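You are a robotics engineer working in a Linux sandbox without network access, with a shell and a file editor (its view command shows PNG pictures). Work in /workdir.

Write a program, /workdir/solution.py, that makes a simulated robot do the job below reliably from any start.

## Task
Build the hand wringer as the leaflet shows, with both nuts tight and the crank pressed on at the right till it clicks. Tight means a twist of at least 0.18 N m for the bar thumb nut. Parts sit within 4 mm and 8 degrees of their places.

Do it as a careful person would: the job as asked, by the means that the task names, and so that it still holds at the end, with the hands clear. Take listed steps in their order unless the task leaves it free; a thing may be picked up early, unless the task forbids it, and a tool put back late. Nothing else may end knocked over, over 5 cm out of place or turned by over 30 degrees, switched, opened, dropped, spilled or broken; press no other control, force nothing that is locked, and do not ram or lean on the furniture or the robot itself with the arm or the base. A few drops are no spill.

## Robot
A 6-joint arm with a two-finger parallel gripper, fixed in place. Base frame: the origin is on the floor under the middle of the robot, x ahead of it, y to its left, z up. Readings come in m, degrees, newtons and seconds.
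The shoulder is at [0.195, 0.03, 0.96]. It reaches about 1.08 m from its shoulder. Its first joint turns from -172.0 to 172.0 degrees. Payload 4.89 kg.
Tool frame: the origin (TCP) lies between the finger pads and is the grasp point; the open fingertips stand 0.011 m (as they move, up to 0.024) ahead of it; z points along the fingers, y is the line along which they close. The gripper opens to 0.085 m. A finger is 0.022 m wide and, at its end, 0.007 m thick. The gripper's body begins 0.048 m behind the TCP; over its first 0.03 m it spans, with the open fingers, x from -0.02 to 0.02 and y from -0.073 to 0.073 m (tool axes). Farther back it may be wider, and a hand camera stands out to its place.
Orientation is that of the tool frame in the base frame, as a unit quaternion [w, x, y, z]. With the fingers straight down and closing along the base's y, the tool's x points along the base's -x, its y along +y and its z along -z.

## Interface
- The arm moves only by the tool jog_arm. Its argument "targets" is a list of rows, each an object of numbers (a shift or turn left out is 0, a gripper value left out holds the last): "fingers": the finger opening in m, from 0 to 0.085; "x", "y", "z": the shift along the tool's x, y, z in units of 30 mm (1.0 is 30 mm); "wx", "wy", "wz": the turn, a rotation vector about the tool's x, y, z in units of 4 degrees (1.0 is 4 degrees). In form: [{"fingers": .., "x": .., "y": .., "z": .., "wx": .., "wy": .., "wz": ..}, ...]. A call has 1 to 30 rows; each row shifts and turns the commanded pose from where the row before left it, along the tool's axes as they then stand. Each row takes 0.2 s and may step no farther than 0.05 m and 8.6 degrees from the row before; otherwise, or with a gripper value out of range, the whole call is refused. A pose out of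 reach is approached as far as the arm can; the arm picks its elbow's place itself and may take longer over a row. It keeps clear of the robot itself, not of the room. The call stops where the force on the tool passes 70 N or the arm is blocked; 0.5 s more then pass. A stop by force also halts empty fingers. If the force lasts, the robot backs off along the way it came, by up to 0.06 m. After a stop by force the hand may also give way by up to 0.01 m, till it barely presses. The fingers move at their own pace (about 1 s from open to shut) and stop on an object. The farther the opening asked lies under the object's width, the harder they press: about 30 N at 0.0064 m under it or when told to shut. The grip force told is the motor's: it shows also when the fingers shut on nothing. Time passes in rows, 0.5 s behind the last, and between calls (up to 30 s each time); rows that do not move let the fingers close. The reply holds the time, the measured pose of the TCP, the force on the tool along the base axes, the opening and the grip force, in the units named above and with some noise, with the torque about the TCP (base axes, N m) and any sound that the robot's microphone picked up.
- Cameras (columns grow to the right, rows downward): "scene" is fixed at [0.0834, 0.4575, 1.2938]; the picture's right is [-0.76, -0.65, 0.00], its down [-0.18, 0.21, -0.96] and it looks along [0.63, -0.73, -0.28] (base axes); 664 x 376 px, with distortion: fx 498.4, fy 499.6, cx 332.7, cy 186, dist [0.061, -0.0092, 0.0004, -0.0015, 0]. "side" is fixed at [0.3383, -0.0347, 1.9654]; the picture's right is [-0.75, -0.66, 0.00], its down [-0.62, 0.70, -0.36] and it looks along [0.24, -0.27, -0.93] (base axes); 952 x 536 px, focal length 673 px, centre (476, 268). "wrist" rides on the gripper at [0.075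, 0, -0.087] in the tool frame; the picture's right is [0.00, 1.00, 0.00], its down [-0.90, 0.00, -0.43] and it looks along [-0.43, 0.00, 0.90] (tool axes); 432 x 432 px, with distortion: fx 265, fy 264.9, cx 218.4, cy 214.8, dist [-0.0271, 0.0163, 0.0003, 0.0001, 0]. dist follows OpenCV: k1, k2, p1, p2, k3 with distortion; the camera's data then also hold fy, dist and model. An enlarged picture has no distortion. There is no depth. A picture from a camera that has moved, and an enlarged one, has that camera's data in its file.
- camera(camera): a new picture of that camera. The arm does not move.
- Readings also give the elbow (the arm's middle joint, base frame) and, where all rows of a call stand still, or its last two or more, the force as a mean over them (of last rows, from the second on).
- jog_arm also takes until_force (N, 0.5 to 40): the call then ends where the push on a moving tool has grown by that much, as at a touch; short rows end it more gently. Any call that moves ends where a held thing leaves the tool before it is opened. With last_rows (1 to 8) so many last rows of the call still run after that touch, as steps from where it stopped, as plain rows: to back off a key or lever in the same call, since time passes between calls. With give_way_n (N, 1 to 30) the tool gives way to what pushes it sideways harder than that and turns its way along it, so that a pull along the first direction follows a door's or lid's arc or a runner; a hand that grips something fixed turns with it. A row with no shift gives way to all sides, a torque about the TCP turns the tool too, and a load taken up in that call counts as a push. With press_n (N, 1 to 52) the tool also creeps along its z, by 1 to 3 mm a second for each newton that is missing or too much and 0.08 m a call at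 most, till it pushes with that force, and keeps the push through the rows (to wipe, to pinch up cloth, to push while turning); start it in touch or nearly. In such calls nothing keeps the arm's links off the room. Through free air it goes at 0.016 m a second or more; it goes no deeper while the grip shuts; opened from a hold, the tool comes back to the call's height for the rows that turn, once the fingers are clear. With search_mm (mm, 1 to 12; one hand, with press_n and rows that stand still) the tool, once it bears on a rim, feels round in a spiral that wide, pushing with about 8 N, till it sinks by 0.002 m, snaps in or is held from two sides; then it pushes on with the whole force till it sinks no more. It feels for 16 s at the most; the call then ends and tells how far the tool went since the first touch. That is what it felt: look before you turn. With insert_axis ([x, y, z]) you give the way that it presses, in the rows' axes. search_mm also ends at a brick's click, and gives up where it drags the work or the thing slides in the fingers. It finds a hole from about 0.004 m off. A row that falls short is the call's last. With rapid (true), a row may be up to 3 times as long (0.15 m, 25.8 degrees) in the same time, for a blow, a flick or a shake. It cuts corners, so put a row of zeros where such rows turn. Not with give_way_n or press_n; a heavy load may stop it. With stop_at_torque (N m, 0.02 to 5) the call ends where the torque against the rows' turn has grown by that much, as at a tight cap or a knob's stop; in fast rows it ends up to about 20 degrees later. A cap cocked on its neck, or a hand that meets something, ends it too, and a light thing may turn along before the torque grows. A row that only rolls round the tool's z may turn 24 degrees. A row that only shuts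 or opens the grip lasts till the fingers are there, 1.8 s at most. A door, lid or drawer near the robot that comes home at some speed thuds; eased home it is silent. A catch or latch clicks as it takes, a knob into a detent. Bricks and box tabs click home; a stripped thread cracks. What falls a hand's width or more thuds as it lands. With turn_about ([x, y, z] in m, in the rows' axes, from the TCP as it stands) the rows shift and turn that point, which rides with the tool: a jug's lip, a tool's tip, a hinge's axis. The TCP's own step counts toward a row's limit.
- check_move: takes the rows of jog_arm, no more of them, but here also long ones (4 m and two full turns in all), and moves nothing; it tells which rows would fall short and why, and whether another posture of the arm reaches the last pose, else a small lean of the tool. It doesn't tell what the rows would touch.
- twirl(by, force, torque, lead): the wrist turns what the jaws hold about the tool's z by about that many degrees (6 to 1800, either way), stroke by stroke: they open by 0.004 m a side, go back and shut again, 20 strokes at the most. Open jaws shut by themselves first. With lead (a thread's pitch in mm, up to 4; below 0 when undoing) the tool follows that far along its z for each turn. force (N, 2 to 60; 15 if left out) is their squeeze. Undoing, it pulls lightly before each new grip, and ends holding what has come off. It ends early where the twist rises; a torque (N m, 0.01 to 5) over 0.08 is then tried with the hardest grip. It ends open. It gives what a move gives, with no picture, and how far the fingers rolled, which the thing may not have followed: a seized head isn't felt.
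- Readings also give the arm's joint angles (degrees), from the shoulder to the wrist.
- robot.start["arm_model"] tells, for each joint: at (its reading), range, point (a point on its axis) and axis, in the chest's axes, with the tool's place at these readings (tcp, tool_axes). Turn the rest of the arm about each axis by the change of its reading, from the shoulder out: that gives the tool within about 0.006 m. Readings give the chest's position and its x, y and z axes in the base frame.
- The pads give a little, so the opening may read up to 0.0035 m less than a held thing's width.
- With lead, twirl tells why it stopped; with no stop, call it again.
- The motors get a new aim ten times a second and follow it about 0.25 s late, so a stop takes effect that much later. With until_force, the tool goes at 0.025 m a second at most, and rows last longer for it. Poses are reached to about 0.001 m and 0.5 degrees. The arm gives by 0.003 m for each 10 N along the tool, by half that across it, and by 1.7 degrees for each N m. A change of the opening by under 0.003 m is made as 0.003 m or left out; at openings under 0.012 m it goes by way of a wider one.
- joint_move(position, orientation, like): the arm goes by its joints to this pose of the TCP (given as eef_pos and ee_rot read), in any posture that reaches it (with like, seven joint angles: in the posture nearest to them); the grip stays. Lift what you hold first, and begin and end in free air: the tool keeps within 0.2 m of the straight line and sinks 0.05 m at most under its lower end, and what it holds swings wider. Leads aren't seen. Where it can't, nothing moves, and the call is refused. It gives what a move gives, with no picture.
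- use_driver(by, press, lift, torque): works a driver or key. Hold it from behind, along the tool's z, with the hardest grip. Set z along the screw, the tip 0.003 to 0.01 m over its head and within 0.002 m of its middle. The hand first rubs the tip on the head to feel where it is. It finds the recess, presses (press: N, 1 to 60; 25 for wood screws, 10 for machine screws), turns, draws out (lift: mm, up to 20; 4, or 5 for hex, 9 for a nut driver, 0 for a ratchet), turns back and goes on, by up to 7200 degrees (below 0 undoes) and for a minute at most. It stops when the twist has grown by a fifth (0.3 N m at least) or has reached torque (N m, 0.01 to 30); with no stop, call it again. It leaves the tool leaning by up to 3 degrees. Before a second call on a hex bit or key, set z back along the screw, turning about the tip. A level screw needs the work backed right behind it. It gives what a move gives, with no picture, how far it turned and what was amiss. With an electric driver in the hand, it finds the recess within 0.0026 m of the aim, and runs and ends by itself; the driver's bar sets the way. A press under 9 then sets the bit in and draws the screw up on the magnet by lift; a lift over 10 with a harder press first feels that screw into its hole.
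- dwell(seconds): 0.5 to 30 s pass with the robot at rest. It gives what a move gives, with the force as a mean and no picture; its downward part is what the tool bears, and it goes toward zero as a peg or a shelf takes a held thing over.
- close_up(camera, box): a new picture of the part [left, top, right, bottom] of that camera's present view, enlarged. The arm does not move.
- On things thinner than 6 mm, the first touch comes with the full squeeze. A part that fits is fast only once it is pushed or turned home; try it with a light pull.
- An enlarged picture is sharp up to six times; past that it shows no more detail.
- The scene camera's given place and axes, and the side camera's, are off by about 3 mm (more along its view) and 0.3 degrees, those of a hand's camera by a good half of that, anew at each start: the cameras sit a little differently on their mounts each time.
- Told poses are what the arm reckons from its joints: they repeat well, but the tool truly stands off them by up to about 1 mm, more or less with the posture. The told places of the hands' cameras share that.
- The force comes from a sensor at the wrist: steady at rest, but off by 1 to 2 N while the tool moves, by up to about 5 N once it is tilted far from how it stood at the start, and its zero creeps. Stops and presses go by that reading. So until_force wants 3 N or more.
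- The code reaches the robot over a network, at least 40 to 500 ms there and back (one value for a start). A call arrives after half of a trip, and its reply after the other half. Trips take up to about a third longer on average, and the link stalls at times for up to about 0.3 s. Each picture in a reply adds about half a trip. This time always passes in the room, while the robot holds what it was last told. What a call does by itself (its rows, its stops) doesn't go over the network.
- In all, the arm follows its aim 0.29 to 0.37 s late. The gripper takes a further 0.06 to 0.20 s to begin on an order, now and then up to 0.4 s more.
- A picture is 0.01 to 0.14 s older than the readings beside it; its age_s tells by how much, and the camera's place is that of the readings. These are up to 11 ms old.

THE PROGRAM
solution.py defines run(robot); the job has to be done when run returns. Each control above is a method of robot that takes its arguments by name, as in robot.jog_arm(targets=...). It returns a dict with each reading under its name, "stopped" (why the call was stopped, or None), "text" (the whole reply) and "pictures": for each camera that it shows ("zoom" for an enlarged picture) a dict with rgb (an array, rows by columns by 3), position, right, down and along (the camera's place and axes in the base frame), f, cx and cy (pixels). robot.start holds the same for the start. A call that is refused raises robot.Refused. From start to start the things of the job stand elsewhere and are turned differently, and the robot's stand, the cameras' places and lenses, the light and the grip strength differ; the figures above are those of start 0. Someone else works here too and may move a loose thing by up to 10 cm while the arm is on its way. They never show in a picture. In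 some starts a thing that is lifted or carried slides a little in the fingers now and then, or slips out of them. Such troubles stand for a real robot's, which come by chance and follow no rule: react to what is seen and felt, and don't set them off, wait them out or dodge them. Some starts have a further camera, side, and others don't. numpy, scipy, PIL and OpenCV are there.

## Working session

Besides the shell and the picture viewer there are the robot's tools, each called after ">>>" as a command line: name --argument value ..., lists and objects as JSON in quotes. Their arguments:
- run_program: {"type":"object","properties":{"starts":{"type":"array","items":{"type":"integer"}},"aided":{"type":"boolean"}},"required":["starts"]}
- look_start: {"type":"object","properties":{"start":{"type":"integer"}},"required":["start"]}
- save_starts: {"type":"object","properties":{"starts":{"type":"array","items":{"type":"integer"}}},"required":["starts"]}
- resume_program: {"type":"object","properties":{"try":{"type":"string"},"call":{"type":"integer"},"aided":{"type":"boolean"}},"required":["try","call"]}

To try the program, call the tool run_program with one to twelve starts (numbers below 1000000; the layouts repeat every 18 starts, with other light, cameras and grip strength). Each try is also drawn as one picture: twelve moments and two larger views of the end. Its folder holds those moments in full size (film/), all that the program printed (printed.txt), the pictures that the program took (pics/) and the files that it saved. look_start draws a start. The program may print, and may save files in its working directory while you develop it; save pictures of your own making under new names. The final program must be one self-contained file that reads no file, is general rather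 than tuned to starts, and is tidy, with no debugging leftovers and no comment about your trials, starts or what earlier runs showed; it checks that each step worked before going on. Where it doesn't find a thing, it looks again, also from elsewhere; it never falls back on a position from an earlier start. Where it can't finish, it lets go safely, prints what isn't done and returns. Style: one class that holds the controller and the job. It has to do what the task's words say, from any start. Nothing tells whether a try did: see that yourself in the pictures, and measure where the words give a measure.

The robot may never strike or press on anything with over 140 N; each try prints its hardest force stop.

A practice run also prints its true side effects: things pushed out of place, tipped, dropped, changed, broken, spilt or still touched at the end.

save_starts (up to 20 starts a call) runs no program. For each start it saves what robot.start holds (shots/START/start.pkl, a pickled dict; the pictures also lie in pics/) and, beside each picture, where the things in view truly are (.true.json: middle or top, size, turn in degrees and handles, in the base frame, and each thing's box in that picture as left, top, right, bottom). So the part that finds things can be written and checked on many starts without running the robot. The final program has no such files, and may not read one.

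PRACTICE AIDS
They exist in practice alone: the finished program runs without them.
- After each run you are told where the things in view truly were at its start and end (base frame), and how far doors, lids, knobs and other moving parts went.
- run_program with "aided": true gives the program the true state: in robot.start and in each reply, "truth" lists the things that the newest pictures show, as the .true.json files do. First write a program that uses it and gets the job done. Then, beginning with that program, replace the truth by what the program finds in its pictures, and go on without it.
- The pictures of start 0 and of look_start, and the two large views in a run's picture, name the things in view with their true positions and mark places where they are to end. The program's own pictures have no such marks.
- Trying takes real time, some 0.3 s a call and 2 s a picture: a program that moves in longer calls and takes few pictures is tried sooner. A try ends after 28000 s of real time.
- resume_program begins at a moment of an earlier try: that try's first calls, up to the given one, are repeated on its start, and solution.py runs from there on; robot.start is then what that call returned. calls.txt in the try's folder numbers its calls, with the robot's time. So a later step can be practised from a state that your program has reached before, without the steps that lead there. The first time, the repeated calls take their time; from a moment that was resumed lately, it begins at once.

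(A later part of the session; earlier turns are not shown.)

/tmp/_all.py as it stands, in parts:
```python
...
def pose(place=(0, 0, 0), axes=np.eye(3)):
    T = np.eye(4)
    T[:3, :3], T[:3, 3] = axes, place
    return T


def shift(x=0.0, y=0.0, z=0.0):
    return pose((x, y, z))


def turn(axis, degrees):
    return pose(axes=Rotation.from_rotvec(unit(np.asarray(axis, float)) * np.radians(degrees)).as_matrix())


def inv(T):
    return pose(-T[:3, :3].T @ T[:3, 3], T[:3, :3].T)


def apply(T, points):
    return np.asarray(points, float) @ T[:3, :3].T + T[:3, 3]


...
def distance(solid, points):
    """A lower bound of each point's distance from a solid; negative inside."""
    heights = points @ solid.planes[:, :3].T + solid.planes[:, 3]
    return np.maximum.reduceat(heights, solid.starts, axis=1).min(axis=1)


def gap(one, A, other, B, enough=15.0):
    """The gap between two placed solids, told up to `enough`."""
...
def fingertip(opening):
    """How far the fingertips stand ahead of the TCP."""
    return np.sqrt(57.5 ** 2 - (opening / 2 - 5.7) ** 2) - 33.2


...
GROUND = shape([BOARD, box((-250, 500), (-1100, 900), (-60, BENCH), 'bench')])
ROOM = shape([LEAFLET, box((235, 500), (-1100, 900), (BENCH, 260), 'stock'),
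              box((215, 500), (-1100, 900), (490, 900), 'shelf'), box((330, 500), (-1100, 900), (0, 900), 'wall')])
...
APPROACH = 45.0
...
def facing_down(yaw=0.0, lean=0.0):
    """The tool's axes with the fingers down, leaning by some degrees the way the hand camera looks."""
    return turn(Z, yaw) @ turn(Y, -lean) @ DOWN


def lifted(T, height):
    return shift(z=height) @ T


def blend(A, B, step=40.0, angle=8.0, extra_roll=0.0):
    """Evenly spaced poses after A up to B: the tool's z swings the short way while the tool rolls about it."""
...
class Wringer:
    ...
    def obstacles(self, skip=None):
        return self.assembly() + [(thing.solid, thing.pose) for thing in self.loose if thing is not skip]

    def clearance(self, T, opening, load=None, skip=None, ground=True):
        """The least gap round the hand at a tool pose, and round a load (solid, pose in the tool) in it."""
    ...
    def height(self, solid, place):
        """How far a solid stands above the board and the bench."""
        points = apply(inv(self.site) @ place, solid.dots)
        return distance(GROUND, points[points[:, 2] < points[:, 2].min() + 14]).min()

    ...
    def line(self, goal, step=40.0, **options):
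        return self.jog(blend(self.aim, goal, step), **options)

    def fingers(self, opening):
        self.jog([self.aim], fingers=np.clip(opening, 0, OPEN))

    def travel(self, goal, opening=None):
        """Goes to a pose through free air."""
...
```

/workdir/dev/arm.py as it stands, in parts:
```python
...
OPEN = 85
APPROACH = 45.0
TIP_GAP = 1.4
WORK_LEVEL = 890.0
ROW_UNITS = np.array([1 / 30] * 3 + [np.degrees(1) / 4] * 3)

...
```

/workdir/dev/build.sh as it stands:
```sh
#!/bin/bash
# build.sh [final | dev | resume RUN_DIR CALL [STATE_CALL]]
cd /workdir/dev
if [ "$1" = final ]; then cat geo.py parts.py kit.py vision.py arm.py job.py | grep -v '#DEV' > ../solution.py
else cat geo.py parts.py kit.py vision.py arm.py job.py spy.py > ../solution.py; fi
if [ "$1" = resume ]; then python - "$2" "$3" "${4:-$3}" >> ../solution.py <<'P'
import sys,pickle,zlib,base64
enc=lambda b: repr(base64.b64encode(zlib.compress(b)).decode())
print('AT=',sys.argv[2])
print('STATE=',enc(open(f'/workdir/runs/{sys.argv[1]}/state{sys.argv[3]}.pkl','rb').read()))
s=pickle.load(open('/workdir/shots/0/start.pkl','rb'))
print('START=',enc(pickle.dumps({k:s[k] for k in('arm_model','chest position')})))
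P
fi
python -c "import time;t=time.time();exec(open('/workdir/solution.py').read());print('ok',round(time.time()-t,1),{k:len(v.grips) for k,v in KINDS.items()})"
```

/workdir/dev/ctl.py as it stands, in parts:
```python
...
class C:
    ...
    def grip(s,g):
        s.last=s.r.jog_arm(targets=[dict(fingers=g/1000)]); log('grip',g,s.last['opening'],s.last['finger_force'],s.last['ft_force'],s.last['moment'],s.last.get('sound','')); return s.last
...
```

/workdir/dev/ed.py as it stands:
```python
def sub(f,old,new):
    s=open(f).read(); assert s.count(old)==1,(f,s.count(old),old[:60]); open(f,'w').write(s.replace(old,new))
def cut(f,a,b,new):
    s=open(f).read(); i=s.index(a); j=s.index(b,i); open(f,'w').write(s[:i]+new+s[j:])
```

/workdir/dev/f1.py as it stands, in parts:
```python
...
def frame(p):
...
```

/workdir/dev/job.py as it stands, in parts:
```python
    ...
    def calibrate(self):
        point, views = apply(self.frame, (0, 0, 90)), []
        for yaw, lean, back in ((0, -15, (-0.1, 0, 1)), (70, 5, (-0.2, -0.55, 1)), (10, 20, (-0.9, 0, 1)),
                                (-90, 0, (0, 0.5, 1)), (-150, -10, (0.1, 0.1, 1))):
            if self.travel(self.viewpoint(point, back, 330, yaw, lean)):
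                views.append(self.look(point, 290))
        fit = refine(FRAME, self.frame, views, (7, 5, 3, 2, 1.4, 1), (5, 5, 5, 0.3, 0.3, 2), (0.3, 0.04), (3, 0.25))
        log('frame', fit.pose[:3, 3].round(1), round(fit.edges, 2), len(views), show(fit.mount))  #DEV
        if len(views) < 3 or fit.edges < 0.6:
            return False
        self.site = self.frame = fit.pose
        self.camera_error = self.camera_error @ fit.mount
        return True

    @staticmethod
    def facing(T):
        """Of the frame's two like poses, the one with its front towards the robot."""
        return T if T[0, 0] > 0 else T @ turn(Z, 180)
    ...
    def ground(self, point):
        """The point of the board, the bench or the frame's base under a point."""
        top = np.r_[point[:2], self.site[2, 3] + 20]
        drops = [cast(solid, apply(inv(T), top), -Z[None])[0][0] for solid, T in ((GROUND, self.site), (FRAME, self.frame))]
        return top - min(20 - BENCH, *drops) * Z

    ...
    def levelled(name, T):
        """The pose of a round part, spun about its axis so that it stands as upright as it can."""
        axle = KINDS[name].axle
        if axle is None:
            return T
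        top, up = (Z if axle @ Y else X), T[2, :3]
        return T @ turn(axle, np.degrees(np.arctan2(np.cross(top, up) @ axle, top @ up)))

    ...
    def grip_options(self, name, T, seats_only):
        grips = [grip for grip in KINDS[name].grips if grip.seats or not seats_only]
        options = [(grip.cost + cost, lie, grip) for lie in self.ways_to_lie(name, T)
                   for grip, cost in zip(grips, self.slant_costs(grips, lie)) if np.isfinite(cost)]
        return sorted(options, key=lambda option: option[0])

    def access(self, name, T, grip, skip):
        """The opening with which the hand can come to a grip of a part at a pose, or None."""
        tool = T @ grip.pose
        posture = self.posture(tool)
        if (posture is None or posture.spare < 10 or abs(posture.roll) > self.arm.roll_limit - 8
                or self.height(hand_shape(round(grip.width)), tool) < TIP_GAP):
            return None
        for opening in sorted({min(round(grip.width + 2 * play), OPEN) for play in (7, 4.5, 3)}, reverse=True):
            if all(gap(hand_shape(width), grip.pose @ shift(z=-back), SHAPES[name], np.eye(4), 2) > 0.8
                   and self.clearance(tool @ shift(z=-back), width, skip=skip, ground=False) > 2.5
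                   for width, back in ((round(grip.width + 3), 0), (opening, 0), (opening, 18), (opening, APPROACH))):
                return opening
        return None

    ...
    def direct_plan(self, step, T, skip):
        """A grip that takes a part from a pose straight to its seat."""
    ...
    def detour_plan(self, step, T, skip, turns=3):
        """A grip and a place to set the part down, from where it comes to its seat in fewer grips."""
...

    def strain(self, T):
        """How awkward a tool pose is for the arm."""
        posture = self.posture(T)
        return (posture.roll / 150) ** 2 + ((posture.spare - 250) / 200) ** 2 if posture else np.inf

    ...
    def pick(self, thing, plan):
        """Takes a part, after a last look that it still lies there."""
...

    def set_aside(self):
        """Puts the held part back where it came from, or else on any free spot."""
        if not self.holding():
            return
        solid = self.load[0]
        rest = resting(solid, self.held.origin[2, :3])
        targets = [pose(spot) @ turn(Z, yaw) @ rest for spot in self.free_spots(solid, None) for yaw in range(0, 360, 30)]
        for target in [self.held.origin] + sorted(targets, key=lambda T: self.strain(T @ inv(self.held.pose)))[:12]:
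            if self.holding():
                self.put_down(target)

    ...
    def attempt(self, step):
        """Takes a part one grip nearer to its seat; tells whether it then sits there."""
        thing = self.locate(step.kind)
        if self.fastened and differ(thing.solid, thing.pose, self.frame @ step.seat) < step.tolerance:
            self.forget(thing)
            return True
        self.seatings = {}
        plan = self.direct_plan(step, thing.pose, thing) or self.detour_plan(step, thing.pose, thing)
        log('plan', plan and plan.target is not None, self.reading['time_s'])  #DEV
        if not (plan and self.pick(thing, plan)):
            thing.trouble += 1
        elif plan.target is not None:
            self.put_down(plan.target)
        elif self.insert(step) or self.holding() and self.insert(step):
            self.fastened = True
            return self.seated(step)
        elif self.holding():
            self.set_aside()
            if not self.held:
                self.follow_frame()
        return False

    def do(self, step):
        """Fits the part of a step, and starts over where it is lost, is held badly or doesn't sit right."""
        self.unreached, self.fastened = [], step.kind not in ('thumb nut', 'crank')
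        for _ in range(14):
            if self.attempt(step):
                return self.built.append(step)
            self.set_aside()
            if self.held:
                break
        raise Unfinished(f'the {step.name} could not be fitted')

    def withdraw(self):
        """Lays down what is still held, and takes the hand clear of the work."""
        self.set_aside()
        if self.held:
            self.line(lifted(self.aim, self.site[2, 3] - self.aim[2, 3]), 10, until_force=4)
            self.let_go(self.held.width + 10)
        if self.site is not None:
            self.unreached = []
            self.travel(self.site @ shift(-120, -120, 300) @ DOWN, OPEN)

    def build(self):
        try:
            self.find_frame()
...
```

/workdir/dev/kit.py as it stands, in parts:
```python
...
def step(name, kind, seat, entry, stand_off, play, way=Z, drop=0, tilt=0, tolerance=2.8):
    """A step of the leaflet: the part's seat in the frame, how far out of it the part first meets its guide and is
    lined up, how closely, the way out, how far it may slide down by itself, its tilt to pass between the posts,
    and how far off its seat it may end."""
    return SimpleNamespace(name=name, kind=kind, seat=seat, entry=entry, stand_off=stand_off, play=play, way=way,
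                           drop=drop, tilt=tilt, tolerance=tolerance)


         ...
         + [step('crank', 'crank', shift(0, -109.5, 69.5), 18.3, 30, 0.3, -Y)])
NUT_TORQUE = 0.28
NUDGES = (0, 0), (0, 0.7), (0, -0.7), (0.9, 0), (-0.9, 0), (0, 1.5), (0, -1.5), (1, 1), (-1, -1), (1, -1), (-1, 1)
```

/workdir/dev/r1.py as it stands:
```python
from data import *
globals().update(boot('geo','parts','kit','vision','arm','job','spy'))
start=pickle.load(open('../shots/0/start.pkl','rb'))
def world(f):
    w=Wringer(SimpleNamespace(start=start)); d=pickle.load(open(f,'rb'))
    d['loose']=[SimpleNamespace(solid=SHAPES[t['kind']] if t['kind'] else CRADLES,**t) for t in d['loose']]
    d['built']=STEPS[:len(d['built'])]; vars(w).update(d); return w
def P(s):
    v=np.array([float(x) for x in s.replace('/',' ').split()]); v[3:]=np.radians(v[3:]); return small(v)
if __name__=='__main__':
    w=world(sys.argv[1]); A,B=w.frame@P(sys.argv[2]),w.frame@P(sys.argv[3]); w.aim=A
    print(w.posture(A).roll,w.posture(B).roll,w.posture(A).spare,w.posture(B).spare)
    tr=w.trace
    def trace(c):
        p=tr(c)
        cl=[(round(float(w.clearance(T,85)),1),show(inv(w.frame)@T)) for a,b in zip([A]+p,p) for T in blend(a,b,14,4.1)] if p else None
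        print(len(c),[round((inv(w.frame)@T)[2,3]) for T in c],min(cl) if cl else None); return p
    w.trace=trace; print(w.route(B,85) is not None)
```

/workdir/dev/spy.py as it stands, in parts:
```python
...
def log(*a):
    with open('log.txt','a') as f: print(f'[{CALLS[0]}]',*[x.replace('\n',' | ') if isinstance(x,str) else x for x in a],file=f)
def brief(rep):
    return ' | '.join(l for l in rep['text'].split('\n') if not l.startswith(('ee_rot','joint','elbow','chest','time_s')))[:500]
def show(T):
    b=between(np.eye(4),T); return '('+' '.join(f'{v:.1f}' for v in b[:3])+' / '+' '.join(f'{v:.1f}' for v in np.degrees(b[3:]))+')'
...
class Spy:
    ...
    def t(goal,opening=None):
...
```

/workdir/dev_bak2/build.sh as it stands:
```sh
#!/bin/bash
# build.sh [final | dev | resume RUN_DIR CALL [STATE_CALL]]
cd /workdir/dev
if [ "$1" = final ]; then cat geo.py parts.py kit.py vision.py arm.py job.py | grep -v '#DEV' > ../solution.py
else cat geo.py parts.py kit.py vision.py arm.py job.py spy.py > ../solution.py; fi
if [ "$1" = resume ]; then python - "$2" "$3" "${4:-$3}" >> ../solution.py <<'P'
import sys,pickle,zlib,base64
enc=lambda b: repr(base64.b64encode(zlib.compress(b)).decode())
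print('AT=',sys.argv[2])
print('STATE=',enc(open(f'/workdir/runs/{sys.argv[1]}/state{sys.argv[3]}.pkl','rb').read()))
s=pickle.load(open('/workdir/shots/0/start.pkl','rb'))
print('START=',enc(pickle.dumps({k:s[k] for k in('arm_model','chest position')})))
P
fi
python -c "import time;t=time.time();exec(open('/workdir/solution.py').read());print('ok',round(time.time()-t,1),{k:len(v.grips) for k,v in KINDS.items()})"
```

>>> run_program --starts '[39,44,47,49]' --aided true

```text
start 39: the program ran to its end; ended at 683 s after 337 calls; force stops 0; side effects: none; picture: runs/017_start39/film.png
truly, at the start (base frame, m): drip pan middle [0.452, -0.313, 0.901], turned 102.0 degrees; bearing block middle [0.41, -0.177, 0.905], turned -73.0 degrees; pressure block middle [0.58, -0.09, 0.909], turned -95.0 degrees; bearing block middle [0.488, -0.11, 0.905], turned -80.0 degrees; pressure block middle [0.65, -0.09, 0.909], turned -5.0 degrees; drive roller middle [0.54, 0.07, 0.915], turned -90.0 degrees; pressure roller middle [0.54, -0.01, 0.915], turned -90.0 degrees; top bar middle [0.493, -0.686, 0.904], turned -26.0 degrees; bar thumb nut middle [0.472, -0.542, 0.899], turned -88.0 degrees; bar thumb nut middle [0.63, -0.567, 0.899], turned 88.0 degrees; wringer crank middle [0.438, -0.459, 0.903], turned 53.0 degrees; wringer frame middle [0.6, -0.25, 0.98], turned -90.0 degrees; hand wringer work board middle [0.54, -0.28, 0.896], turned -90.0 degrees
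truly, at the end (base frame, m): drip pan middle [0.6, -0.249, 0.916], turned 90.0 degrees; bearing block middle [0.599, -0.159, 0.955], turned 90.0 degrees; pressure block middle [0.58, -0.088, 0.909], turned -93.0 degrees; bearing block middle [0.6, -0.34, 0.955], turned -90.0 degrees; pressure block middle [0.652, -0.086, 0.909], turned -2.0 degrees; drive roller middle [0.606, -0.12, 0.914], turned -92.0 degrees; pressure roller middle [0.54, -0.01, 0.915], turned -90.0 degrees; top bar middle [0.493, -0.686, 0.904], turned -25.0 degrees; bar thumb nut middle [0.472, -0.542, 0.899], turned -88.0 degrees; bar thumb nut middle [0.63, -0.567, 0.899], turned 88.0 degrees; wringer crank middle [0.438, -0.459, 0.903], turned 53.0 degrees; wringer frame middle [0.6, -0.25, 0.98], turned -90.0 degrees; hand wringer work board middle [0.54, -0.28, 0.896], turned -90.0 degrees
truly, parts that move: counter zero key slides from 0 (shut) to 3 (open) mm: -0 at the start, -0 to -0 on the way, -0 at the end; token counter switch turns from 0 (shut) to 40 (open) degrees: -0 at the start, -0 to -0 on the way, -0 at the end
Stopped: the drive roller could not be fitted. Not done: drive roller, pressure roller, left pressure block, right pressure block, top bar, left thumb nut, right thumb nut, crank
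built 3

start 44: the program ran to its end; ended at 1695 s after 761 calls; force stops 0; side effects: none; picture: runs/017_start44/film.png
truly, at the start (base frame, m): drip pan middle [0.341, -0.288, 0.901], turned 121.0 degrees; bearing block middle [0.307, -0.125, 0.905], turned -160.0 degrees; pressure block middle [0.48, -0.09, 0.909], turned -95.0 degrees; bearing block middle [0.429, -0.093, 0.905], turned 140.0 degrees; pressure block middle [0.562, -0.076, 0.909], turned 145.0 degrees; drive roller middle [0.44, 0.07, 0.915], turned -90.0 degrees; pressure roller middle [0.44, -0.01, 0.915], turned -90.0 degrees; top bar middle [0.41, -0.691, 0.903], turned -155.0 degrees; bar thumb nut middle [0.442, -0.562, 0.899], turned 15.0 degrees; bar thumb nut middle [0.518, -0.581, 0.899], turned -62.0 degrees; wringer crank middle [0.304, -0.474, 0.903], turned -69.0 degrees; wringer frame middle [0.5, -0.25, 0.98], turned -90.0 degrees; hand wringer work board middle [0.44, -0.28, 0.896], turned -90.0 degrees
truly, at the end (base frame, m): drip pan middle [0.5, -0.25, 0.916], turned -90.0 degrees; bearing block middle [0.5, -0.16, 0.955], turned 90.0 degrees; pressure block middle [0.5, -0.16, 1.028], turned -90.0 degrees; bearing block middle [0.5, -0.34, 0.955], turned 90.0 degrees; pressure block middle [0.5, -0.34, 1.028], turned -90.0 degrees; drive roller middle [0.499, -0.262, 0.962], turned -180.0 degrees; pressure roller middle [0.501, -0.25, 0.999], turned -180.0 degrees; top bar middle [0.5, -0.25, 1.06], turned -90.0 degrees; bar thumb nut middle [0.477, -0.16, 1.065], turned -98.0 degrees; bar thumb nut middle [0.523, -0.34, 1.065], turned -157.0 degrees; wringer crank middle [0.499, -0.385, 0.939], turned 64.0 degrees; wringer frame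 middle [0.5, -0.25, 0.98], turned -90.0 degrees; hand wringer work board middle [0.44, -0.28, 0.896], turned -90.0 degrees
truly, parts that move: counter zero key slides from 0 (shut) to 3 (open) mm: -0 at the start, -0 to -0 on the way, -0 at the end; token counter switch turns from 0 (shut) to 40 (open) degrees: -0 at the start, -0 to -0 on the way, -0 at the end; clothes peg jaw turns from 0 (shut) to 16 (open) degrees: -0 at the start, -0 to -0 on the way, -0 at the end; ticket printer switch turns from 0 (shut) to 40 (open) degrees: 40 at the start, 40 to 40 on the way, 40 at the end; print key slides from 0 (shut) to 3 (open) mm: -0 at the start, -0 to -0 on the way, -0 at the end; token counter weighing pan slides from -2 (shut) to 24 (open) mm: 0 at the start, 0 to 0 on the way, 0 at the end
built 11

start 47: the program ran to its end; ended at 1141 s after 551 calls; force stops 0; side effects: none; picture: runs/017_start47/film.png
truly, at the start (base frame, m): drip pan middle [0.495, -0.25, 0.901], turned -87.0 degrees; bearing block middle [0.451, -0.14, 0.905], turned 85.0 degrees; pressure block middle [0.63, -0.09, 0.909], turned -95.0 degrees; bearing block middle [0.559, -0.074, 0.905], turned 46.0 degrees; pressure block middle [0.7, -0.09, 0.909], turned -5.0 degrees; drive roller middle [0.59, 0.07, 0.915], turned -90.0 degrees; pressure roller middle [0.59, -0.01, 0.915], turned -90.0 degrees; top bar middle [0.544, -0.695, 0.903], turned -142.0 degrees; bar thumb nut middle [0.599, -0.54, 0.899], turned 135.0 degrees; bar thumb nut middle [0.659, -0.511, 0.899], turned 87.0 degrees; wringer crank middle [0.476, -0.482, 0.903], turned 47.0 degrees; wringer frame middle [0.65, -0.25, 0.98], turned -90.0 degrees; hand wringer work board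 middle [0.59, -0.28, 0.896], turned -90.0 degrees
truly, at the end (base frame, m): drip pan middle [0.651, -0.249, 0.916], turned 90.0 degrees; bearing block middle [0.651, -0.16, 0.955], turned 90.0 degrees; pressure block middle [0.65, -0.16, 1.028], turned -90.0 degrees; bearing block middle [0.65, -0.34, 0.955], turned -90.0 degrees; pressure block middle [0.73, -0.192, 0.909], turned -171.0 degrees; drive roller middle [0.65, -0.262, 0.962], turned 180.0 degrees; pressure roller middle [0.65, -0.25, 0.999], turned 180.0 degrees; top bar middle [0.544, -0.696, 0.903], turned -142.0 degrees; bar thumb nut middle [0.599, -0.54, 0.899], turned 135.0 degrees; bar thumb nut middle [0.659, -0.511, 0.899], turned 87.0 degrees; wringer crank middle [0.476, -0.483, 0.903], turned 47.0 degrees; wringer frame middle [0.65, -0.25, 0.98], turned -90.0 degrees; hand wringer work board middle [0.59, -0.28, 0.896], turned -90.0 degrees
truly, parts that move: token counter switch turns from 0 (shut) to 40 (open) degrees: -0 at the start, -0 to -0 on the way, -0 at the end; counter zero key slides from 0 (shut) to 3 (open) mm: -0 at the start, -0 to -0 on the way, -0 at the end
Stopped: the right pressure block could not be fitted. Not done: right pressure block, top bar, left thumb nut, right thumb nut, crank
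built 6

start 49: the program ran to its end; ended at 1528 s after 694 calls; force stops 0; side effects: none; picture: runs/017_start49/film.png
truly, at the start (base frame, m): drip pan middle [0.395, -0.3, 0.901], turned -87.0 degrees; bearing block middle [0.368, -0.436, 0.905], turned 136.0 degrees; pressure block middle [0.53, -0.14, 0.909], turned -95.0 degrees; bearing block middle [0.45, -0.14, 0.905], turned 6.0 degrees; pressure block middle [0.6, -0.14, 0.909], turned -5.0 degrees; drive roller middle [0.49, 0.02, 0.915], turned -90.0 degrees; pressure roller middle [0.49, -0.06, 0.915], turned -90.0 degrees; top bar middle [0.509, -0.705, 0.905], turned 142.0 degrees; bar thumb nut middle [0.528, -0.581, 0.899], turned 34.0 degrees; bar thumb nut middle [0.59, -0.59, 0.899], turned -90.0 degrees; wringer crank middle [0.33, -0.538, 0.9], turned -38.0 degrees; wringer frame middle [0.55, -0.3, 0.98], turned -90.0 degrees; hand wringer work board middle [0.49, -0.33, 0.896], turned -90.0 degrees; hand wringer leaflet middle [0.75, -0.12, 1.013], turned -90.0 degrees
truly, at the end (base frame, m): drip pan middle [0.551, -0.301, 0.916], turned -90.0 degrees; bearing block middle [0.551, -0.21, 0.955], turned 90.0 degrees; pressure block middle [0.55, -0.39, 1.028], turned -90.0 degrees; bearing block middle [0.55, -0.39, 0.955], turned 90.0 degrees; pressure block middle [0.55, -0.21, 1.028], turned 90.0 degrees; drive roller middle [0.551, -0.312, 0.962], turned 180.0 degrees; pressure roller middle [0.55, -0.299, 0.999], turned 180.0 degrees; top bar middle [0.551, -0.301, 1.06], turned 90.0 degrees; bar thumb nut middle [0.527, -0.21, 1.065], turned 102.0 degrees; bar thumb nut middle [0.573, -0.39, 1.065], turned -29.0 degrees; wringer crank middle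 [0.551, -0.435, 0.939], turned 179.0 degrees; wringer frame middle [0.55, -0.3, 0.98], turned -90.0 degrees; hand wringer work board middle [0.49, -0.33, 0.896], turned -90.0 degrees
truly, parts that move: counter zero key slides from 0 (shut) to 3 (open) mm: -0 at the start, -0 to -0 on the way, -0 at the end; token counter switch turns from 0 (shut) to 40 (open) degrees: -0 at the start, -0 to -0 on the way, -0 at the end; ticket printer switch turns from 0 (shut) to 40 (open) degrees: 40 at the start, 40 to 40 on the way, 40 at the end; token counter weighing pan slides from -2 (shut) to 24 (open) mm: 0 at the start, 0 to 0 on the way, 0 at the end
built 11
```

```bash
cd /workdir; cat > dev/ev.sh <<'E'
#!/bin/bash
# notable events of a run
grep -E 'DROPPED|measure|plan |frame search|NO ROUTE|FAIL|blocked|no seating|follow|lost|lower|inspect|=====|shove|gripped' $1/log.txt | sed -E 's/ +/ /g; s/np.float64//g; s/ eef_pos.*//' | awk '
/=====/ {if(odd) printf "%s", buf; buf=$0 "\n"; odd=0; m=0; next}
/DROPPED|lost|NO ROUTE|FAIL|blocked|no seating|follow|plan None|frame search|shove/ {odd=1}
/lower/ && !/\(0, 0\)/ {odd=1}
/gripped|plan False/ {next}
{l=$0; sub(/^\[[0-9]+\] /,"",l); key=substr(l,1,9); cnt[key]++; buf=buf substr($0,1,150) "\n"}
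END {if(odd) printf "%s", buf}'
E
chmod +x dev/ev.sh; for s in 39 47; do echo == $s; dev/ev.sh runs/017_start$s | awk '/plan None/{n++} n<3' | grep -v -E 'lower.*\(0, 0\)|lost' ; done
```

```text
== 39
[14] ===== drip pan 20.0
[32] measure drip pan 3 0.73 0.73 (-148.3 -62.8 -2.0 / 0.3 0.2 12.2) -2.6
[41] measure drip pan 3 0.73 0.77 (-119.9 -74.6 -1.7 / 0.1 0.7 12.0) -2.5
[52] DROPPED drip pan 32/65 (-100.3 -52.7 206.6 / 7.1 4.2 -53.4)
[72] measure drip pan 3 0.56 0.72 (-102.6 -44.4 11.4 / -9.9 -3.9 124.0) -1.7
[106] inspect drip pan 3 0.68 819 (-0.8 -0.2 0.1 / -0.0 0.3 0.1) 0.9
[106] ===== left bearing block 185.8
[112] measure bearing block 3 0.86 0.91 (-189.8 73.4 -0.2 / -0.2 -0.2 17.2) -0.3
[122] DROPPED bearing block 12/30 (-190.5 73.7 168.2 / 0.2 -0.0 16.9)
[142] measure bearing block 3 0.84 0.91 (-200.0 48.0 11.5 / 86.5 29.4 29.5) -0.1
[142] plan True 247.8
[162] measure bearing block 3 0.86 0.9 (-138.2 -104.9 -0.1 / -0.2 -0.1 99.7) -0.2
[185] lower left bearing block (0, 0.7) drop 0 short 0.7 [3.5 0.5 2. ] [0.02, 0.02, -0.04] True
[193] inspect left bearing block 3 0.93 483 (-0.2 0.3 0.8 / -0.0 -0.3 0.2) 0.9
[227] ===== drive roller 404.2
[233] measure drive roller 3 0.57 0.68 (-71.1 320.1 22.9 / -41.2 40.9 83.0) 3.6
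[244] DROPPED drive roller 24/39 (-34.7 160.2 217.1 / -4.8 -2.2 45.2)
[264] measure drive roller 3 0.52 0.79 (-5.6 130.4 22.1 / -2.9 -0.6 87.0) 0.1
[264] plan None 463.7
[270] measure drive roller 3 0.52 0.76 (-5.6 130.4 22.1 / -1.7 -2.0 87.1) -0.1
[270] plan None 481.1
[276] measure drive roller 3 0.53 0.78 (-5.7 130.5 22.2 / -6.5 3.3 86.8) 0.3
== 47
[14] ===== drip pan 21.4
[32] measure drip pan 3 0.69 0.67 (-154.7 -0.5 -1.1 / 0.1 0.1 -176.9) -1.3
[43] DROPPED drip pan 7/27 (-155.1 -1.5 120.1 / -0.2 0.2 -176.9)
[63] measure drip pan 3 0.69 0.69 (-154.3 -3.2 -2.1 / -0.1 -0.1 3.9) -2.4
[94] inspect drip pan 3 0.66 815 (-0.2 0.1 -0.0 / -0.1 0.3 0.0) 0.4
[128] ===== right bearing block 229.7
[134] measure bearing block 3 0.89 0.89 (-91.7 175.9 0.4 / -0.3 -0.2 135.8) 0.4
[144] DROPPED bearing block 28/36 (-29.8 -0.7 185.6 / -0.1 0.1 165.2)
[170] frame search bearing block 6 [(0.8, '(-16.1 23.4 33.7 / 20.4 116.4 116.4)'), (0.7, '(-11.7 27.1 18.3 / 10.7 61.7 149.0)'), (0.62, '(-20.5 24.9 5
[176] measure bearing block 3 0.88 0.89 (-14.1 22.7 30.9 / 13.9 120.2 120.1) 19.2
[176] plan None 315.4
[182] measure bearing block 3 0.88 0.89 (-14.2 22.5 31.0 / 14.0 120.3 120.1) 19.4
[182] plan None 333.6
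[188] measure bearing block 3 0.88 0.89 (-14.1 22.5 30.9 / 13.9 120.2 120.1) 19.2
```

```bash
cd /workdir; for s in 44 49; do echo == $s; dev/ev.sh runs/017_start$s | awk '/=====/{p=0} /DROPPED/{p=1} p' | grep -v -E 'lower.*\(0, 0\)|lost' ; done
```

```text
== 44
[79] DROPPED bearing block 27/47 (-115.6 111.1 198.8 / -7.1 13.2 66.0)
[99] measure bearing block 3 0.87 0.94 (-119.2 98.2 -0.2 / -0.1 -0.2 45.0) -0.3
[129] inspect left bearing block 3 0.95 448 (-0.0 0.2 0.4 / -0.1 -0.2 -0.4) 0.5
[145] DROPPED bearing block 31/36 (-16.1 -30.2 185.5 / -0.2 1.9 12.2)
[171] frame search bearing block 6 [(0.74, '(6.6 -27.6 29.7 / 20.6 -116.7 -116.3)'), (0.6, '(5.2 -23.9 18.3 / 11.0 -61.9 -148.9)'), (0.58, '(5.1 -26.1
[177] measure bearing block 3 0.87 0.94 (5.8 -27.9 30.6 / 18.8 -117.5 -117.4) 19.0
[177] plan True 335.6
[197] measure bearing block 3 0.87 0.92 (-46.1 -222.1 12.0 / 20.9 -116.7 -116.1) 0.3
[197] plan True 379.6
[217] measure bearing block 3 0.87 0.94 (-49.9 -210.0 0.6 / -0.1 -0.0 140.0) 0.5
[247] inspect right bearing block 3 0.96 485 (-0.1 0.4 0.5 / -0.1 -0.1 0.1) 0.5
[264] DROPPED drive roller 13/38 (-68.7 306.9 216.3 / -1.1 -0.6 86.1)
[284] measure drive roller 3 0.62 0.7 (-69.1 319.8 21.9 / 5.9 -5.8 89.8) 2.7
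[310] inspect drive roller 3 0.86 396 (-0.3 -0.1 0.0 / 0.0 0.0 -0.1) 0.5
[327] DROPPED pressure roller 5/38 (-59.9 239.9 124.3 / -0.3 0.0 89.9)
[347] measure pressure roller 3 0.81 0.92 (-59.6 240.2 22.2 / 4.7 -4.9 89.6) 3.1
[379] inspect pressure roller 3 0.94 435 (0.3 0.3 -0.5 / 0.0 0.0 -0.1) 0.7
[395] DROPPED pressure block 1/44 (62.3 173.9 51.3 / 0.2 -0.7 54.6)
[415] measure pressure block 3 0.66 0.96 (-19.7 159.8 -0.2 / -0.0 -0.1 -5.0) -0.2
[443] inspect left pressure block 3 0.95 473 (0.1 0.3 -0.3 / -0.1 0.8 -0.2) 0.7
[496] DROPPED top bar 43/48 (-13.0 -59.9 204.6 / 0.0 -1.6 170.9)
[516] measure top bar 3 0.17 0.21 (112.0 28.8 12.0 / 20.8 -4.4 148.9) 4.7
[528] frame search top bar 6 [(0.24, '(-17.8 -86.4 150.6 / -0.2 0.2 172.4)'), (-0.0, '(88.6 33.6 41.0 / 7.1 17.7 133.9)')]
[534] measure top bar 3 0.46 0.8 (-14.4 -58.7 150.4 / -1.8 19.7 169.5) 126.1
[563] inspect top bar 3 0.73 809 (-0.2 0.2 0.7 / -0.1 -0.2 -0.0) 0.9
[579] DROPPED thumb nut 27/51 (-47.1 -178.6 217.0 / -1.0 -0.3 149.0)
[599] measure thumb nut 3 0.75 0.67 (-44.5 -175.9 7.8 / -0.6 0.1 -6.8) 0.9
[628] inspect left thumb nut 3 0.61 429 (-0.1 0.5 0.4 / 0.1 -0.2 -0.0) 0.5
[644] DROPPED thumb nut 5/24 (18.5 -280.6 84.5 / -0.4 -0.5 -60.7)
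[664] measure thumb nut 3 0.75 0.68 (18.9 -280.8 8.3 / 0.2 0.1 -1.3) 1.5
[695] inspect right thumb nut 3 0.59 428 (-0.2 0.1 0.6 / -0.2 -0.2 -0.0) 0.6
[711] DROPPED crank 13/52 (-194.9 -190.0 55.6 / -32.7 -106.4 -25.3)
[731] measure crank 3 0.8 0.92 (-185.1 -206.8 0.2 / -85.2 -35.4 35.3) 0.2
[760] inspect crank 3 0.91 452 (-0.8 -0.9 -0.1 / -0.2 -0.3 -0.2) 1.1
== 49
[43] DROPPED drip pan 2/30 (-156.0 0.2 62.4 / 0.0 -0.0 3.0)
[63] measure drip pan 3 0.71 0.77 (-155.4 -1.2 -2.1 / 0.0 0.1 3.6) -2.2
[97] inspect drip pan 3 0.68 856 (-0.7 0.8 -0.1 / 0.1 0.2 0.0) 1.0
[184] DROPPED drive roller 25/39 (-32.6 147.4 217.8 / -4.1 -1.5 41.0)
[210] frame search drive roller 6 [(0.35, '(-42.7 151.9 89.5 / 8.3 -16.7 -126.8)')]
[216] measure drive roller 3 0.51 0.52 (-41.8 155.7 86.3 / 21.1 -42.4 -130.0) 5.2
[240] lower drive roller (0, 0.7) drop 0 short 37.1 [-0.8 0.9 -1.6] [0.15, -0.13, 0.07] True
[243] lower drive roller (0, -0.7) drop 0 short 36.2 [-1.2 0.5 -0.6] [0.21, -0.16, 0.1] True
[246] lower drive roller (0.9, 0) drop 0 short 36.1 [-2.5 5.1 -1.7] [0.17, -0.18, 0.06] True
[249] lower drive roller (-0.9, 0) drop 0 short 36.4 [-2. 4.5 -5.6] [0.27, -0.1, 0.0] True
[252] lower drive roller (0, 1.5) drop 0 short 35.3 [-1.2 1.5 -1.8] [0.11, -0.09, 0.12] True
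[255] lower drive roller (0, -1.5) drop 0 short 36.4 [-1.5 0.8 -2. ] [-0.02, -0.21, 0.12] True
[259] lower drive roller (1, 1) drop 0 short 35.1 [-1.1 1. -0.3] [0.15, -0.16, 0.11] True
[262] lower drive roller (-1, -1) drop 0 short 34.8 [-1.4 1. -1.2] [0.07, -0.2, 0.12] True
[265] lower drive roller (1, -1) drop 0 short 36.2 [-1.3 4.2 -1. ] [0.3, -0.1, 0.03] True
[269] lower drive roller (-1, 1) drop 0 short 34.8 [-1.3 1.3 -0.3] [0.14, -0.24, 0.11] True
[283] lower drive roller (0, 0.7) drop 0 short 43.8 [-0.2 -0.9 -2.8] [-0.03, -0.04, 0.02] True
[286] lower drive roller (0, -0.7) drop 0 short 44.4 [-0.7 -0.5 -2. ] [-0.02, -0.09, 0.03] True
[289] lower drive roller (0.9, 0) drop 0 short 42.6 [-0.6 -0.3 -2.5] [-0.12, -0.03, 0.03] True
[292] lower drive roller (-0.9, 0) drop 0 short 43.1 [-0.5 -1.4 -2.3] [0.07, -0.02, 0.03] True
[295] lower drive roller (0, 1.5) drop 0 short 43.8 [ 2.6 -2.2 -2.1] [-0.17, -0.06, -0.09] True
[298] lower drive roller (0, -1.5) drop 0 short 44.1 [ 0.9 -4.9 -4.8] [-0.29, -0.06, 0.01] True
[301] lower drive roller (1, 1) drop 0 short 44.8 [ 0.7 -1.2 -2.3] [-0.07, 0.01, 0.0] True
[304] lower drive roller (-1, -1) drop 0 short 44.9 [-1.6 -3.7 -2.3] [0.02, 0.0, 0.08] True
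[307] lower drive roller (1, -1) drop 0 short 43.1 [ 0.1 -0.7 -2.5] [0.03, 0.02, 0.01] True
[310] lower drive roller (-1, 1) drop 0 short 42.0 [-0.8 1.3 -0.5] [-0.2, -0.06, 0.01] True
[326] follow frame [0.89, 0.85] (-0.1 0.0 -0.0 / -0.0 -0.0 -0.0)
[332] measure drive roller 3 0.52 0.71 (-3.5 143.7 19.5 / 8.1 -9.9 76.9) 0.3
[361] inspect drive roller 3 0.91 392 (0.3 -0.2 -0.2 / -0.0 0.1 -0.1) 0.6
[378] DROPPED pressure roller 3/38 (-60.8 239.8 99.5 / -0.1 0.0 90.1)
[398] measure pressure roller 3 0.81 0.91 (-61.0 239.5 23.3 / -5.9 5.8 89.9) 4.0
[427] inspect pressure roller 3 0.93 436 (-0.4 0.2 -0.3 / -0.1 0.0 -0.0) 0.5
[623] DROPPED crank 32/48 (-115.3 -240.9 59.8 / -50.2 32.5 -95.5)
[643] measure crank 3 0.8 0.87 (-116.2 -248.4 12.0 / 6.2 85.1 -9.3) 0.0
[643] plan True 1423.7
[663] measure crank 3 0.8 0.92 (-138.9 -222.6 0.2 / -90.0 0.1 -0.4) 0.1
[693] inspect crank 3 0.89 435 (0.5 -0.4 -0.5 / -0.1 -0.1 -0.3) 0.7
```

```bash
cd /workdir/dev; export OMP_NUM_THREADS=1; ./ev.sh ../runs/017_start47 | grep -v -E 'lost' | awk '/plan None/{n++; next} n>=3' | awk '{k=$2 $3 $4 $8; if(k!=last) print; last=k}' | cut -c1-130 | uniq -f6 | head -24; python - <<'E'
from ed import *
sub('job.py','''    def strain(self, T):''','''    def openness(self, thing, T):
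        """The share of a part's grips that the hand could come to, were the part at a pose."""
        options = self.grip_options(thing.kind, T, False)
        sample = options[:len(options) // 2 + 1:len(options) // 40 + 1]
        return np.mean([bool(self.access(thing.kind, lie, grip, thing)) for _, lie, grip in sample] + [0])

    def slides(self, thing, pull):
        """Whether a part can slide some way without coming nearer to what it touches, and stays on its ground."""
        others = self.obstacles(thing) + [(ROOM, self.site)]
        gaps = [min(gap(thing.solid, thing.pose, *other, 3), 1.5) - 0.7 for other in others]
        end = pose(pull) @ thing.pose
        return (abs(self.height(thing.solid, end) - self.height(thing.solid, thing.pose)) < 2
                and distance(GROUND, apply(inv(self.site) @ end, thing.solid.hull)).min() > -4
                and (inv(self.site) @ end)[0, 3] > -200
                and all(gap(thing.solid, T, *other, 3) > least for T in blend(thing.pose, end, 7)
                        for other, least in zip(others, gaps)))

    def drag_plan(self, thing):
        """A pose of the shut fingers on a part, and a pull that takes the part to where it is easier to grip."""
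        dots, middle = apply(thing.pose, thing.solid.dots), apply(thing.pose, thing.solid.centre)
        spot = dots[np.argmax(dots[:, 2] - 0.5 * np.linalg.norm((dots - middle)[:, :2], axis=1))]
        tools = [pose(spot + 11 * np.sin(np.radians(abs(lean))) * Z) @ facing_down(yaw, lean) @ shift(z=-fingertip(0))
                 for lean in (0, 15, -15, 30, -30) for yaw in range(0, 360, 30)]
        tools = [T for T in tools if all(self.clearance(T @ shift(z=-back), 0, skip=thing, ground=False) > 3
                                         for back in (0, 20, APPROACH))]
        plans = []
        for heading in range(0, 360, 30):
            for length in (15, 35, 60, 90, 130):
                pull = apply(turn(Z, heading), length * X)
                tool = next((T for T in tools if all(self.clearance(S, 0, skip=thing, ground=False) > 3
                                                     for S in blend(T, pose(pull) @ T, 15))), None)
                if tool is None or not self.slides(thing, pull):
                    break
                score = self.openness(thing, pose(pull) @ thing.pose) - length / 1500
                plans.append(SimpleNamespace(tool=tool, pull=pull, score=score))
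        return max(plans, key=lambda plan: plan.score, default=None)

    def strain(self, T):''')
sub('job.py','''    def set_aside(self):''','''    def drag(self, thing):
        """Draws a hemmed-in part into the open under the tips of the shut fingers."""
        plan = self.drag_plan(thing)
        log('shove', plan and (plan.pull.round(), round(plan.score, 2), show(inv(self.frame) @ plan.tool)))  #DEV
        if not plan:
            return
        self.fingers(0)
        if self.travel(lifted(plan.tool, 12)):
            self.line(lifted(plan.tool, -6), 1.5, until_force=4)
            self.line(pose(plan.pull) @ self.aim, 4, press_n=DRAG_FORCE)
            log('shoved', brief(self.reading))  #DEV
            self.aim = self.tool
            self.line(lifted(self.aim, 8), 2)
            self.line(self.aim @ shift(z=-APPROACH))
            thing.pose = pose(plan.pull) @ thing.pose

    def set_aside(self):''')
sub('job.py','''        if not (plan and self.pick(thing, plan)):
            thing.trouble += 1''','''        if not plan:
            thing.trouble += 1
            self.drag(thing)
        elif not self.pick(thing, plan):
            thing.trouble += 1''')
sub('kit.py','NUT_TORQUE = 0.28\n','NUT_TORQUE = 0.28\nDRAG_FORCE = 5\n')
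sub('job.py','''                return True
            above = short + 6
''','''                return True
            if short > step.entry + 5:
                break
            above = short + 6
''')
E
cat > r2.py <<'E'
from r1 import *
import r1
for f,kind,p,others in (('../runs/017_start39/state227.pkl','drive roller','-5.6 130.4 22.1 / -2.9 -0.6 87.0',1),('../runs/017_start47/state128.pkl','bearing block','-14.1 22.7 30.9 / 13.9 120.2 120.1',0),(sorted(glob.glob('../runs/017_start47/state*'),key=lambda s:int(s.split('state')[1][:-4]))[-1],'pressure block','80 58 0 / 0 0 99',0)):
    w=world(f); t=[t for t in w.loose if t.kind==kind][0]; t.pose=w.levelled(kind,w.frame@P(p)); t0=time.time()
    if others:
        for b,y in zip([t for t in w.loose if t.kind=='pressure block'],(162,164)): print(show(inv(w.frame)@b.pose))
    pl=w.drag_plan(t); print(kind,round(time.time()-t0,1),w.openness(t,t.pose),pl and (pl.pull.round(),pl.score,show(inv(w.frame)@pl.tool)))
E
python r2.py
```

```text
[194] measure bearing block 3 0.88 0.88 (-14.0 22.7 30.8 / 13.9 120.2 120.1) 19.1
[200] measure bearing block 3 0.88 0.89 (-14.2 22.7 31.0 / 13.9 120.3 120.1) 19.4
[200] plan True 387.9
[220] measure bearing block 3 0.86 0.9 (-149.6 -94.6 12.1 / 86.2 31.5 31.6) 0.4
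[220] plan True 428.9
[229] measure bearing block 3 -0.45 0.04 (-128.8 -131.5 35.4 / -120.4 -6.7 -128.9) 17.9
[247] measure bearing block 3 0.86 0.91 (-114.1 -174.9 12.1 / 87.3 27.0 27.2) 0.4
[247] plan True 477.2
[267] measure bearing block 3 0.88 0.85 (-137.8 -103.9 0.3 / -0.2 -0.2 99.9) 0.2
[291] lower right bearing block (0, 0) drop 0 short 1.0 [-0.9 -0.7 -0.1] [0.04, -0.19, 0.02] True
[299] inspect right bearing block 3 0.87 495 (0.4 -0.1 0.5 / 0.0 -0.2 0.1) 0.6
[334] ===== pressure roller 633.1
[340] measure pressure roller 3 0.8 0.89 (-60.6 240.1 22.5 / -10.3 10.1 89.6) 3.3
[351] DROPPED pressure roller 14/38 (-57.2 219.4 214.3 / 0.2 0.5 82.5)
[371] measure pressure roller 3 0.81 0.9 (-54.3 239.6 22.7 / -13.4 13.2 89.3) 3.5
[392] lower pressure roller (0, 0) drop 0 short 0.8 [-0.1 0.9 -1.7] [-0.09, -0.02, -0.02] True
[400] inspect pressure roller 3 0.86 483 (-0.3 -0.3 -0.5 / -0.1 0.2 -0.3) 0.8
[430] ===== right pressure block 794.2
[436] measure pressure block 3 0.71 0.88 (49.5 160.2 0.6 / -0.4 -0.3 85.1) 0.5
[446] DROPPED pressure block 19/37 (36.7 85.8 195.5 / 0.0 -0.5 112.7)
[472] frame search pressure block 6 [(0.24, '(75.5 41.5 21.7 / 0.2 -127.3 -127.3)'), (0.35, '(82.9 41.8 17.5 / -61.8 -73.8 -61.8)'
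[478] measure pressure block 3 0.51 0.83 (83.0 41.4 18.2 / -62.4 -74.0 -62.3) 0.6
[484] measure pressure block 3 0.52 0.83 (82.9 41.5 17.9 / -62.4 -74.0 -62.3) 0.3
[490] measure pressure block 3 0.52 0.83 (82.8 41.4 18.2 / -62.4 -74.0 -62.3) 0.6
(50.3 160.1 -0.0 / -0.1 -0.1 79.9)
(-20.0 160.1 -0.0 / 0.0 -0.1 -0.1)
drive roller 1.6 0.0 (array([-130.,    0.,    0.]), np.float64(0.7704761904761904), '(5.4 136.0 67.6 / 119.4 119.1 -15.5)')
bearing block 3.2 0.0 (array([15.,  0.,  0.]), np.float64(-0.01), '(-14.1 30.7 68.5 / -83.4 144.2 10.9)')
pressure block 4.1 0.0 (array([  0., 130.,   0.]), np.float64(0.6276190476190476), '(78.5 69.6 60.2 / 76.5 -132.3 20.6)')
```

```bash
cd /workdir/dev; export OMP_NUM_THREADS=1; python - <<'E'
from ed import *
cut('job.py','    def openness(','    def slides(','''    def openness(self, thing, T):
        """How much room (0 to 1) the hand would have at the grips of a part, were the part at a pose."""
        options = self.grip_options(thing.kind, T, False)
        rooms = [self.clearance(lie @ grip.pose, min(grip.width + 9, OPEN), skip=thing, ground=False)
                 for _, lie, grip in options[:len(options) // 2 + 1:len(options) // 80 + 1]]
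        return np.sqrt(np.mean((np.clip(rooms + [0], -6, 6) / 12 + 0.5) ** 2))

''')
sub('job.py','''                score = self.openness(thing, pose(pull) @ thing.pose) - length / 1500
                plans.append(SimpleNamespace(tool=tool, pull=pull, score=score))''','''                score = self.openness(thing, pose(pull) @ thing.pose) - length / 1500 - 0.4 * self.drags.count(heading)
                plans.append(SimpleNamespace(tool=tool, heading=heading, pull=pull, score=score))''')
sub('job.py','''        self.fingers(0)
        if self.travel(lifted(plan.tool, 12)):''','''        self.drags.append(plan.heading)
        self.fingers(0)
        if self.travel(lifted(plan.tool, 12)):''')
sub('job.py',"self.unreached, self.fastened = [], step.kind","self.unreached, self.drags, self.fastened = [], [], step.kind")
sub('arm.py',"        self.unreached = []\n        self.seatings = {}\n","        self.unreached = []\n        self.drags = []\n        self.seatings = {}\n        self.leeway = LEEWAYS[0]\n")
sub('arm.py',"TIP_GAP = 1.4\n","TIP_GAP = 1.4\nLEEWAYS = 2.5, 1.0\n")
sub('job.py',"skip=skip, ground=False) > 2.5\n","skip=skip, ground=False) > self.leeway\n")
sub('job.py','''        self.seatings = {}
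        plan = self.direct_plan(step, thing.pose, thing) or self.detour_plan(step, thing.pose, thing)
''','''        plan = self.grip_plan(step, thing)
''')
sub('job.py','''    def openness(''','''    def grip_plan(self, step, thing):
        """How to take a part next: with room to spare round the hand, or else closely."""
        self.seatings = {}
        for leeway in LEEWAYS:
            self.leeway = leeway
            plan = self.direct_plan(step, thing.pose, thing) or self.detour_plan(step, thing.pose, thing)
            if plan:
                return plan
        return None

    def openness(''')
E
python r2.py; grep -n -E '^2(5[0-9]|6[0-5])' ../runs/017_start39/calls.txt | cut -c1-80 | head -3; ./build.sh resume 017_start39 246 227
```

```text
(50.3 160.1 -0.0 / -0.1 -0.1 79.9)
(-20.0 160.1 -0.0 / 0.0 -0.1 -0.1)
drive roller 1.0 0.08222242987799565 (array([-130.,    0.,    0.]), np.float64(0.8182434271686169), '(5.4 136.0 67.6 / 119.4 119.1 -15.5)')
bearing block 2.2 0.1534658489078208 (array([13., -8.,  0.]), np.float64(0.1973980299579133), '(-14.1 30.7 68.5 / -83.4 144.2 10.9)')
pressure block 2.8 0.14760038762835567 (array([  0., 130.,   0.]), np.float64(0.69657266772101), '(78.5 69.6 60.2 / 76.5 -132.3 20.6)')
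250:250 442.1 s jog_arm
251:251 442.2 s close_up
252:252 442.5 s close_up
ok 1.5 {'pressure roller': 140, 'drive roller': 140, 'top bar': 756, 'drip pan': 616, 'crank': 5536, 'pressure block': 3772, 'bearing block': 3764, 'thumb nut': 3960}
```

>>> resume_program --try "runs/017_start39" --call 246 --aided true

```text
start 39: the program ran to its end; ended at 1022 s after 227 calls; force stops 0; side effects: none; picture: runs/018_start39/film.png
truly, at the start (base frame, m): drip pan middle [0.452, -0.313, 0.901], turned 102.0 degrees; bearing block middle [0.41, -0.177, 0.905], turned -73.0 degrees; pressure block middle [0.58, -0.09, 0.909], turned -95.0 degrees; bearing block middle [0.488, -0.11, 0.905], turned -80.0 degrees; pressure block middle [0.65, -0.09, 0.909], turned -5.0 degrees; drive roller middle [0.54, 0.07, 0.915], turned -90.0 degrees; pressure roller middle [0.54, -0.01, 0.915], turned -90.0 degrees; top bar middle [0.493, -0.686, 0.904], turned -26.0 degrees; bar thumb nut middle [0.472, -0.542, 0.899], turned -88.0 degrees; bar thumb nut middle [0.63, -0.567, 0.899], turned 88.0 degrees; wringer crank middle [0.438, -0.459, 0.903], turned 53.0 degrees; wringer frame middle [0.6, -0.25, 0.98], turned -90.0 degrees; hand wringer work board middle [0.54, -0.28, 0.896], turned -90.0 degrees
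truly, at the end (base frame, m): drip pan middle [0.6, -0.249, 0.916], turned 90.0 degrees; bearing block middle [0.599, -0.159, 0.955], turned 90.0 degrees; pressure block middle [0.581, -0.084, 0.909], turned -89.0 degrees; bearing block middle [0.6, -0.34, 0.955], turned -90.0 degrees; pressure block middle [0.652, -0.077, 0.909], turned 2.0 degrees; drive roller middle [0.601, -0.117, 0.911], turned -88.0 degrees; pressure roller middle [0.54, -0.01, 0.915], turned -90.0 degrees; top bar middle [0.493, -0.687, 0.904], turned -25.0 degrees; bar thumb nut middle [0.472, -0.542, 0.899], turned -88.0 degrees; bar thumb nut middle [0.63, -0.567, 0.899], turned 88.0 degrees; wringer crank middle [0.438, -0.46, 0.903], turned 53.0 degrees; wringer frame middle [0.6, -0.25, 0.98], turned -90.0 degrees; hand wringer work board middle [0.54, -0.28, 0.896], turned -90.0 degrees
truly, parts that move: counter zero key slides from 0 (shut) to 3 (open) mm: -0 at the start, -0 to -0 on the way, -0 at the end; token counter switch turns from 0 (shut) to 40 (open) degrees: -0 at the start, -0 to -0 on the way, -0 at the end
Stopped: the drive roller could not be fitted. Not done: drive roller, pressure roller, left pressure block, right pressure block, top bar, left thumb nut, right thumb nut, crank
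built 3
```

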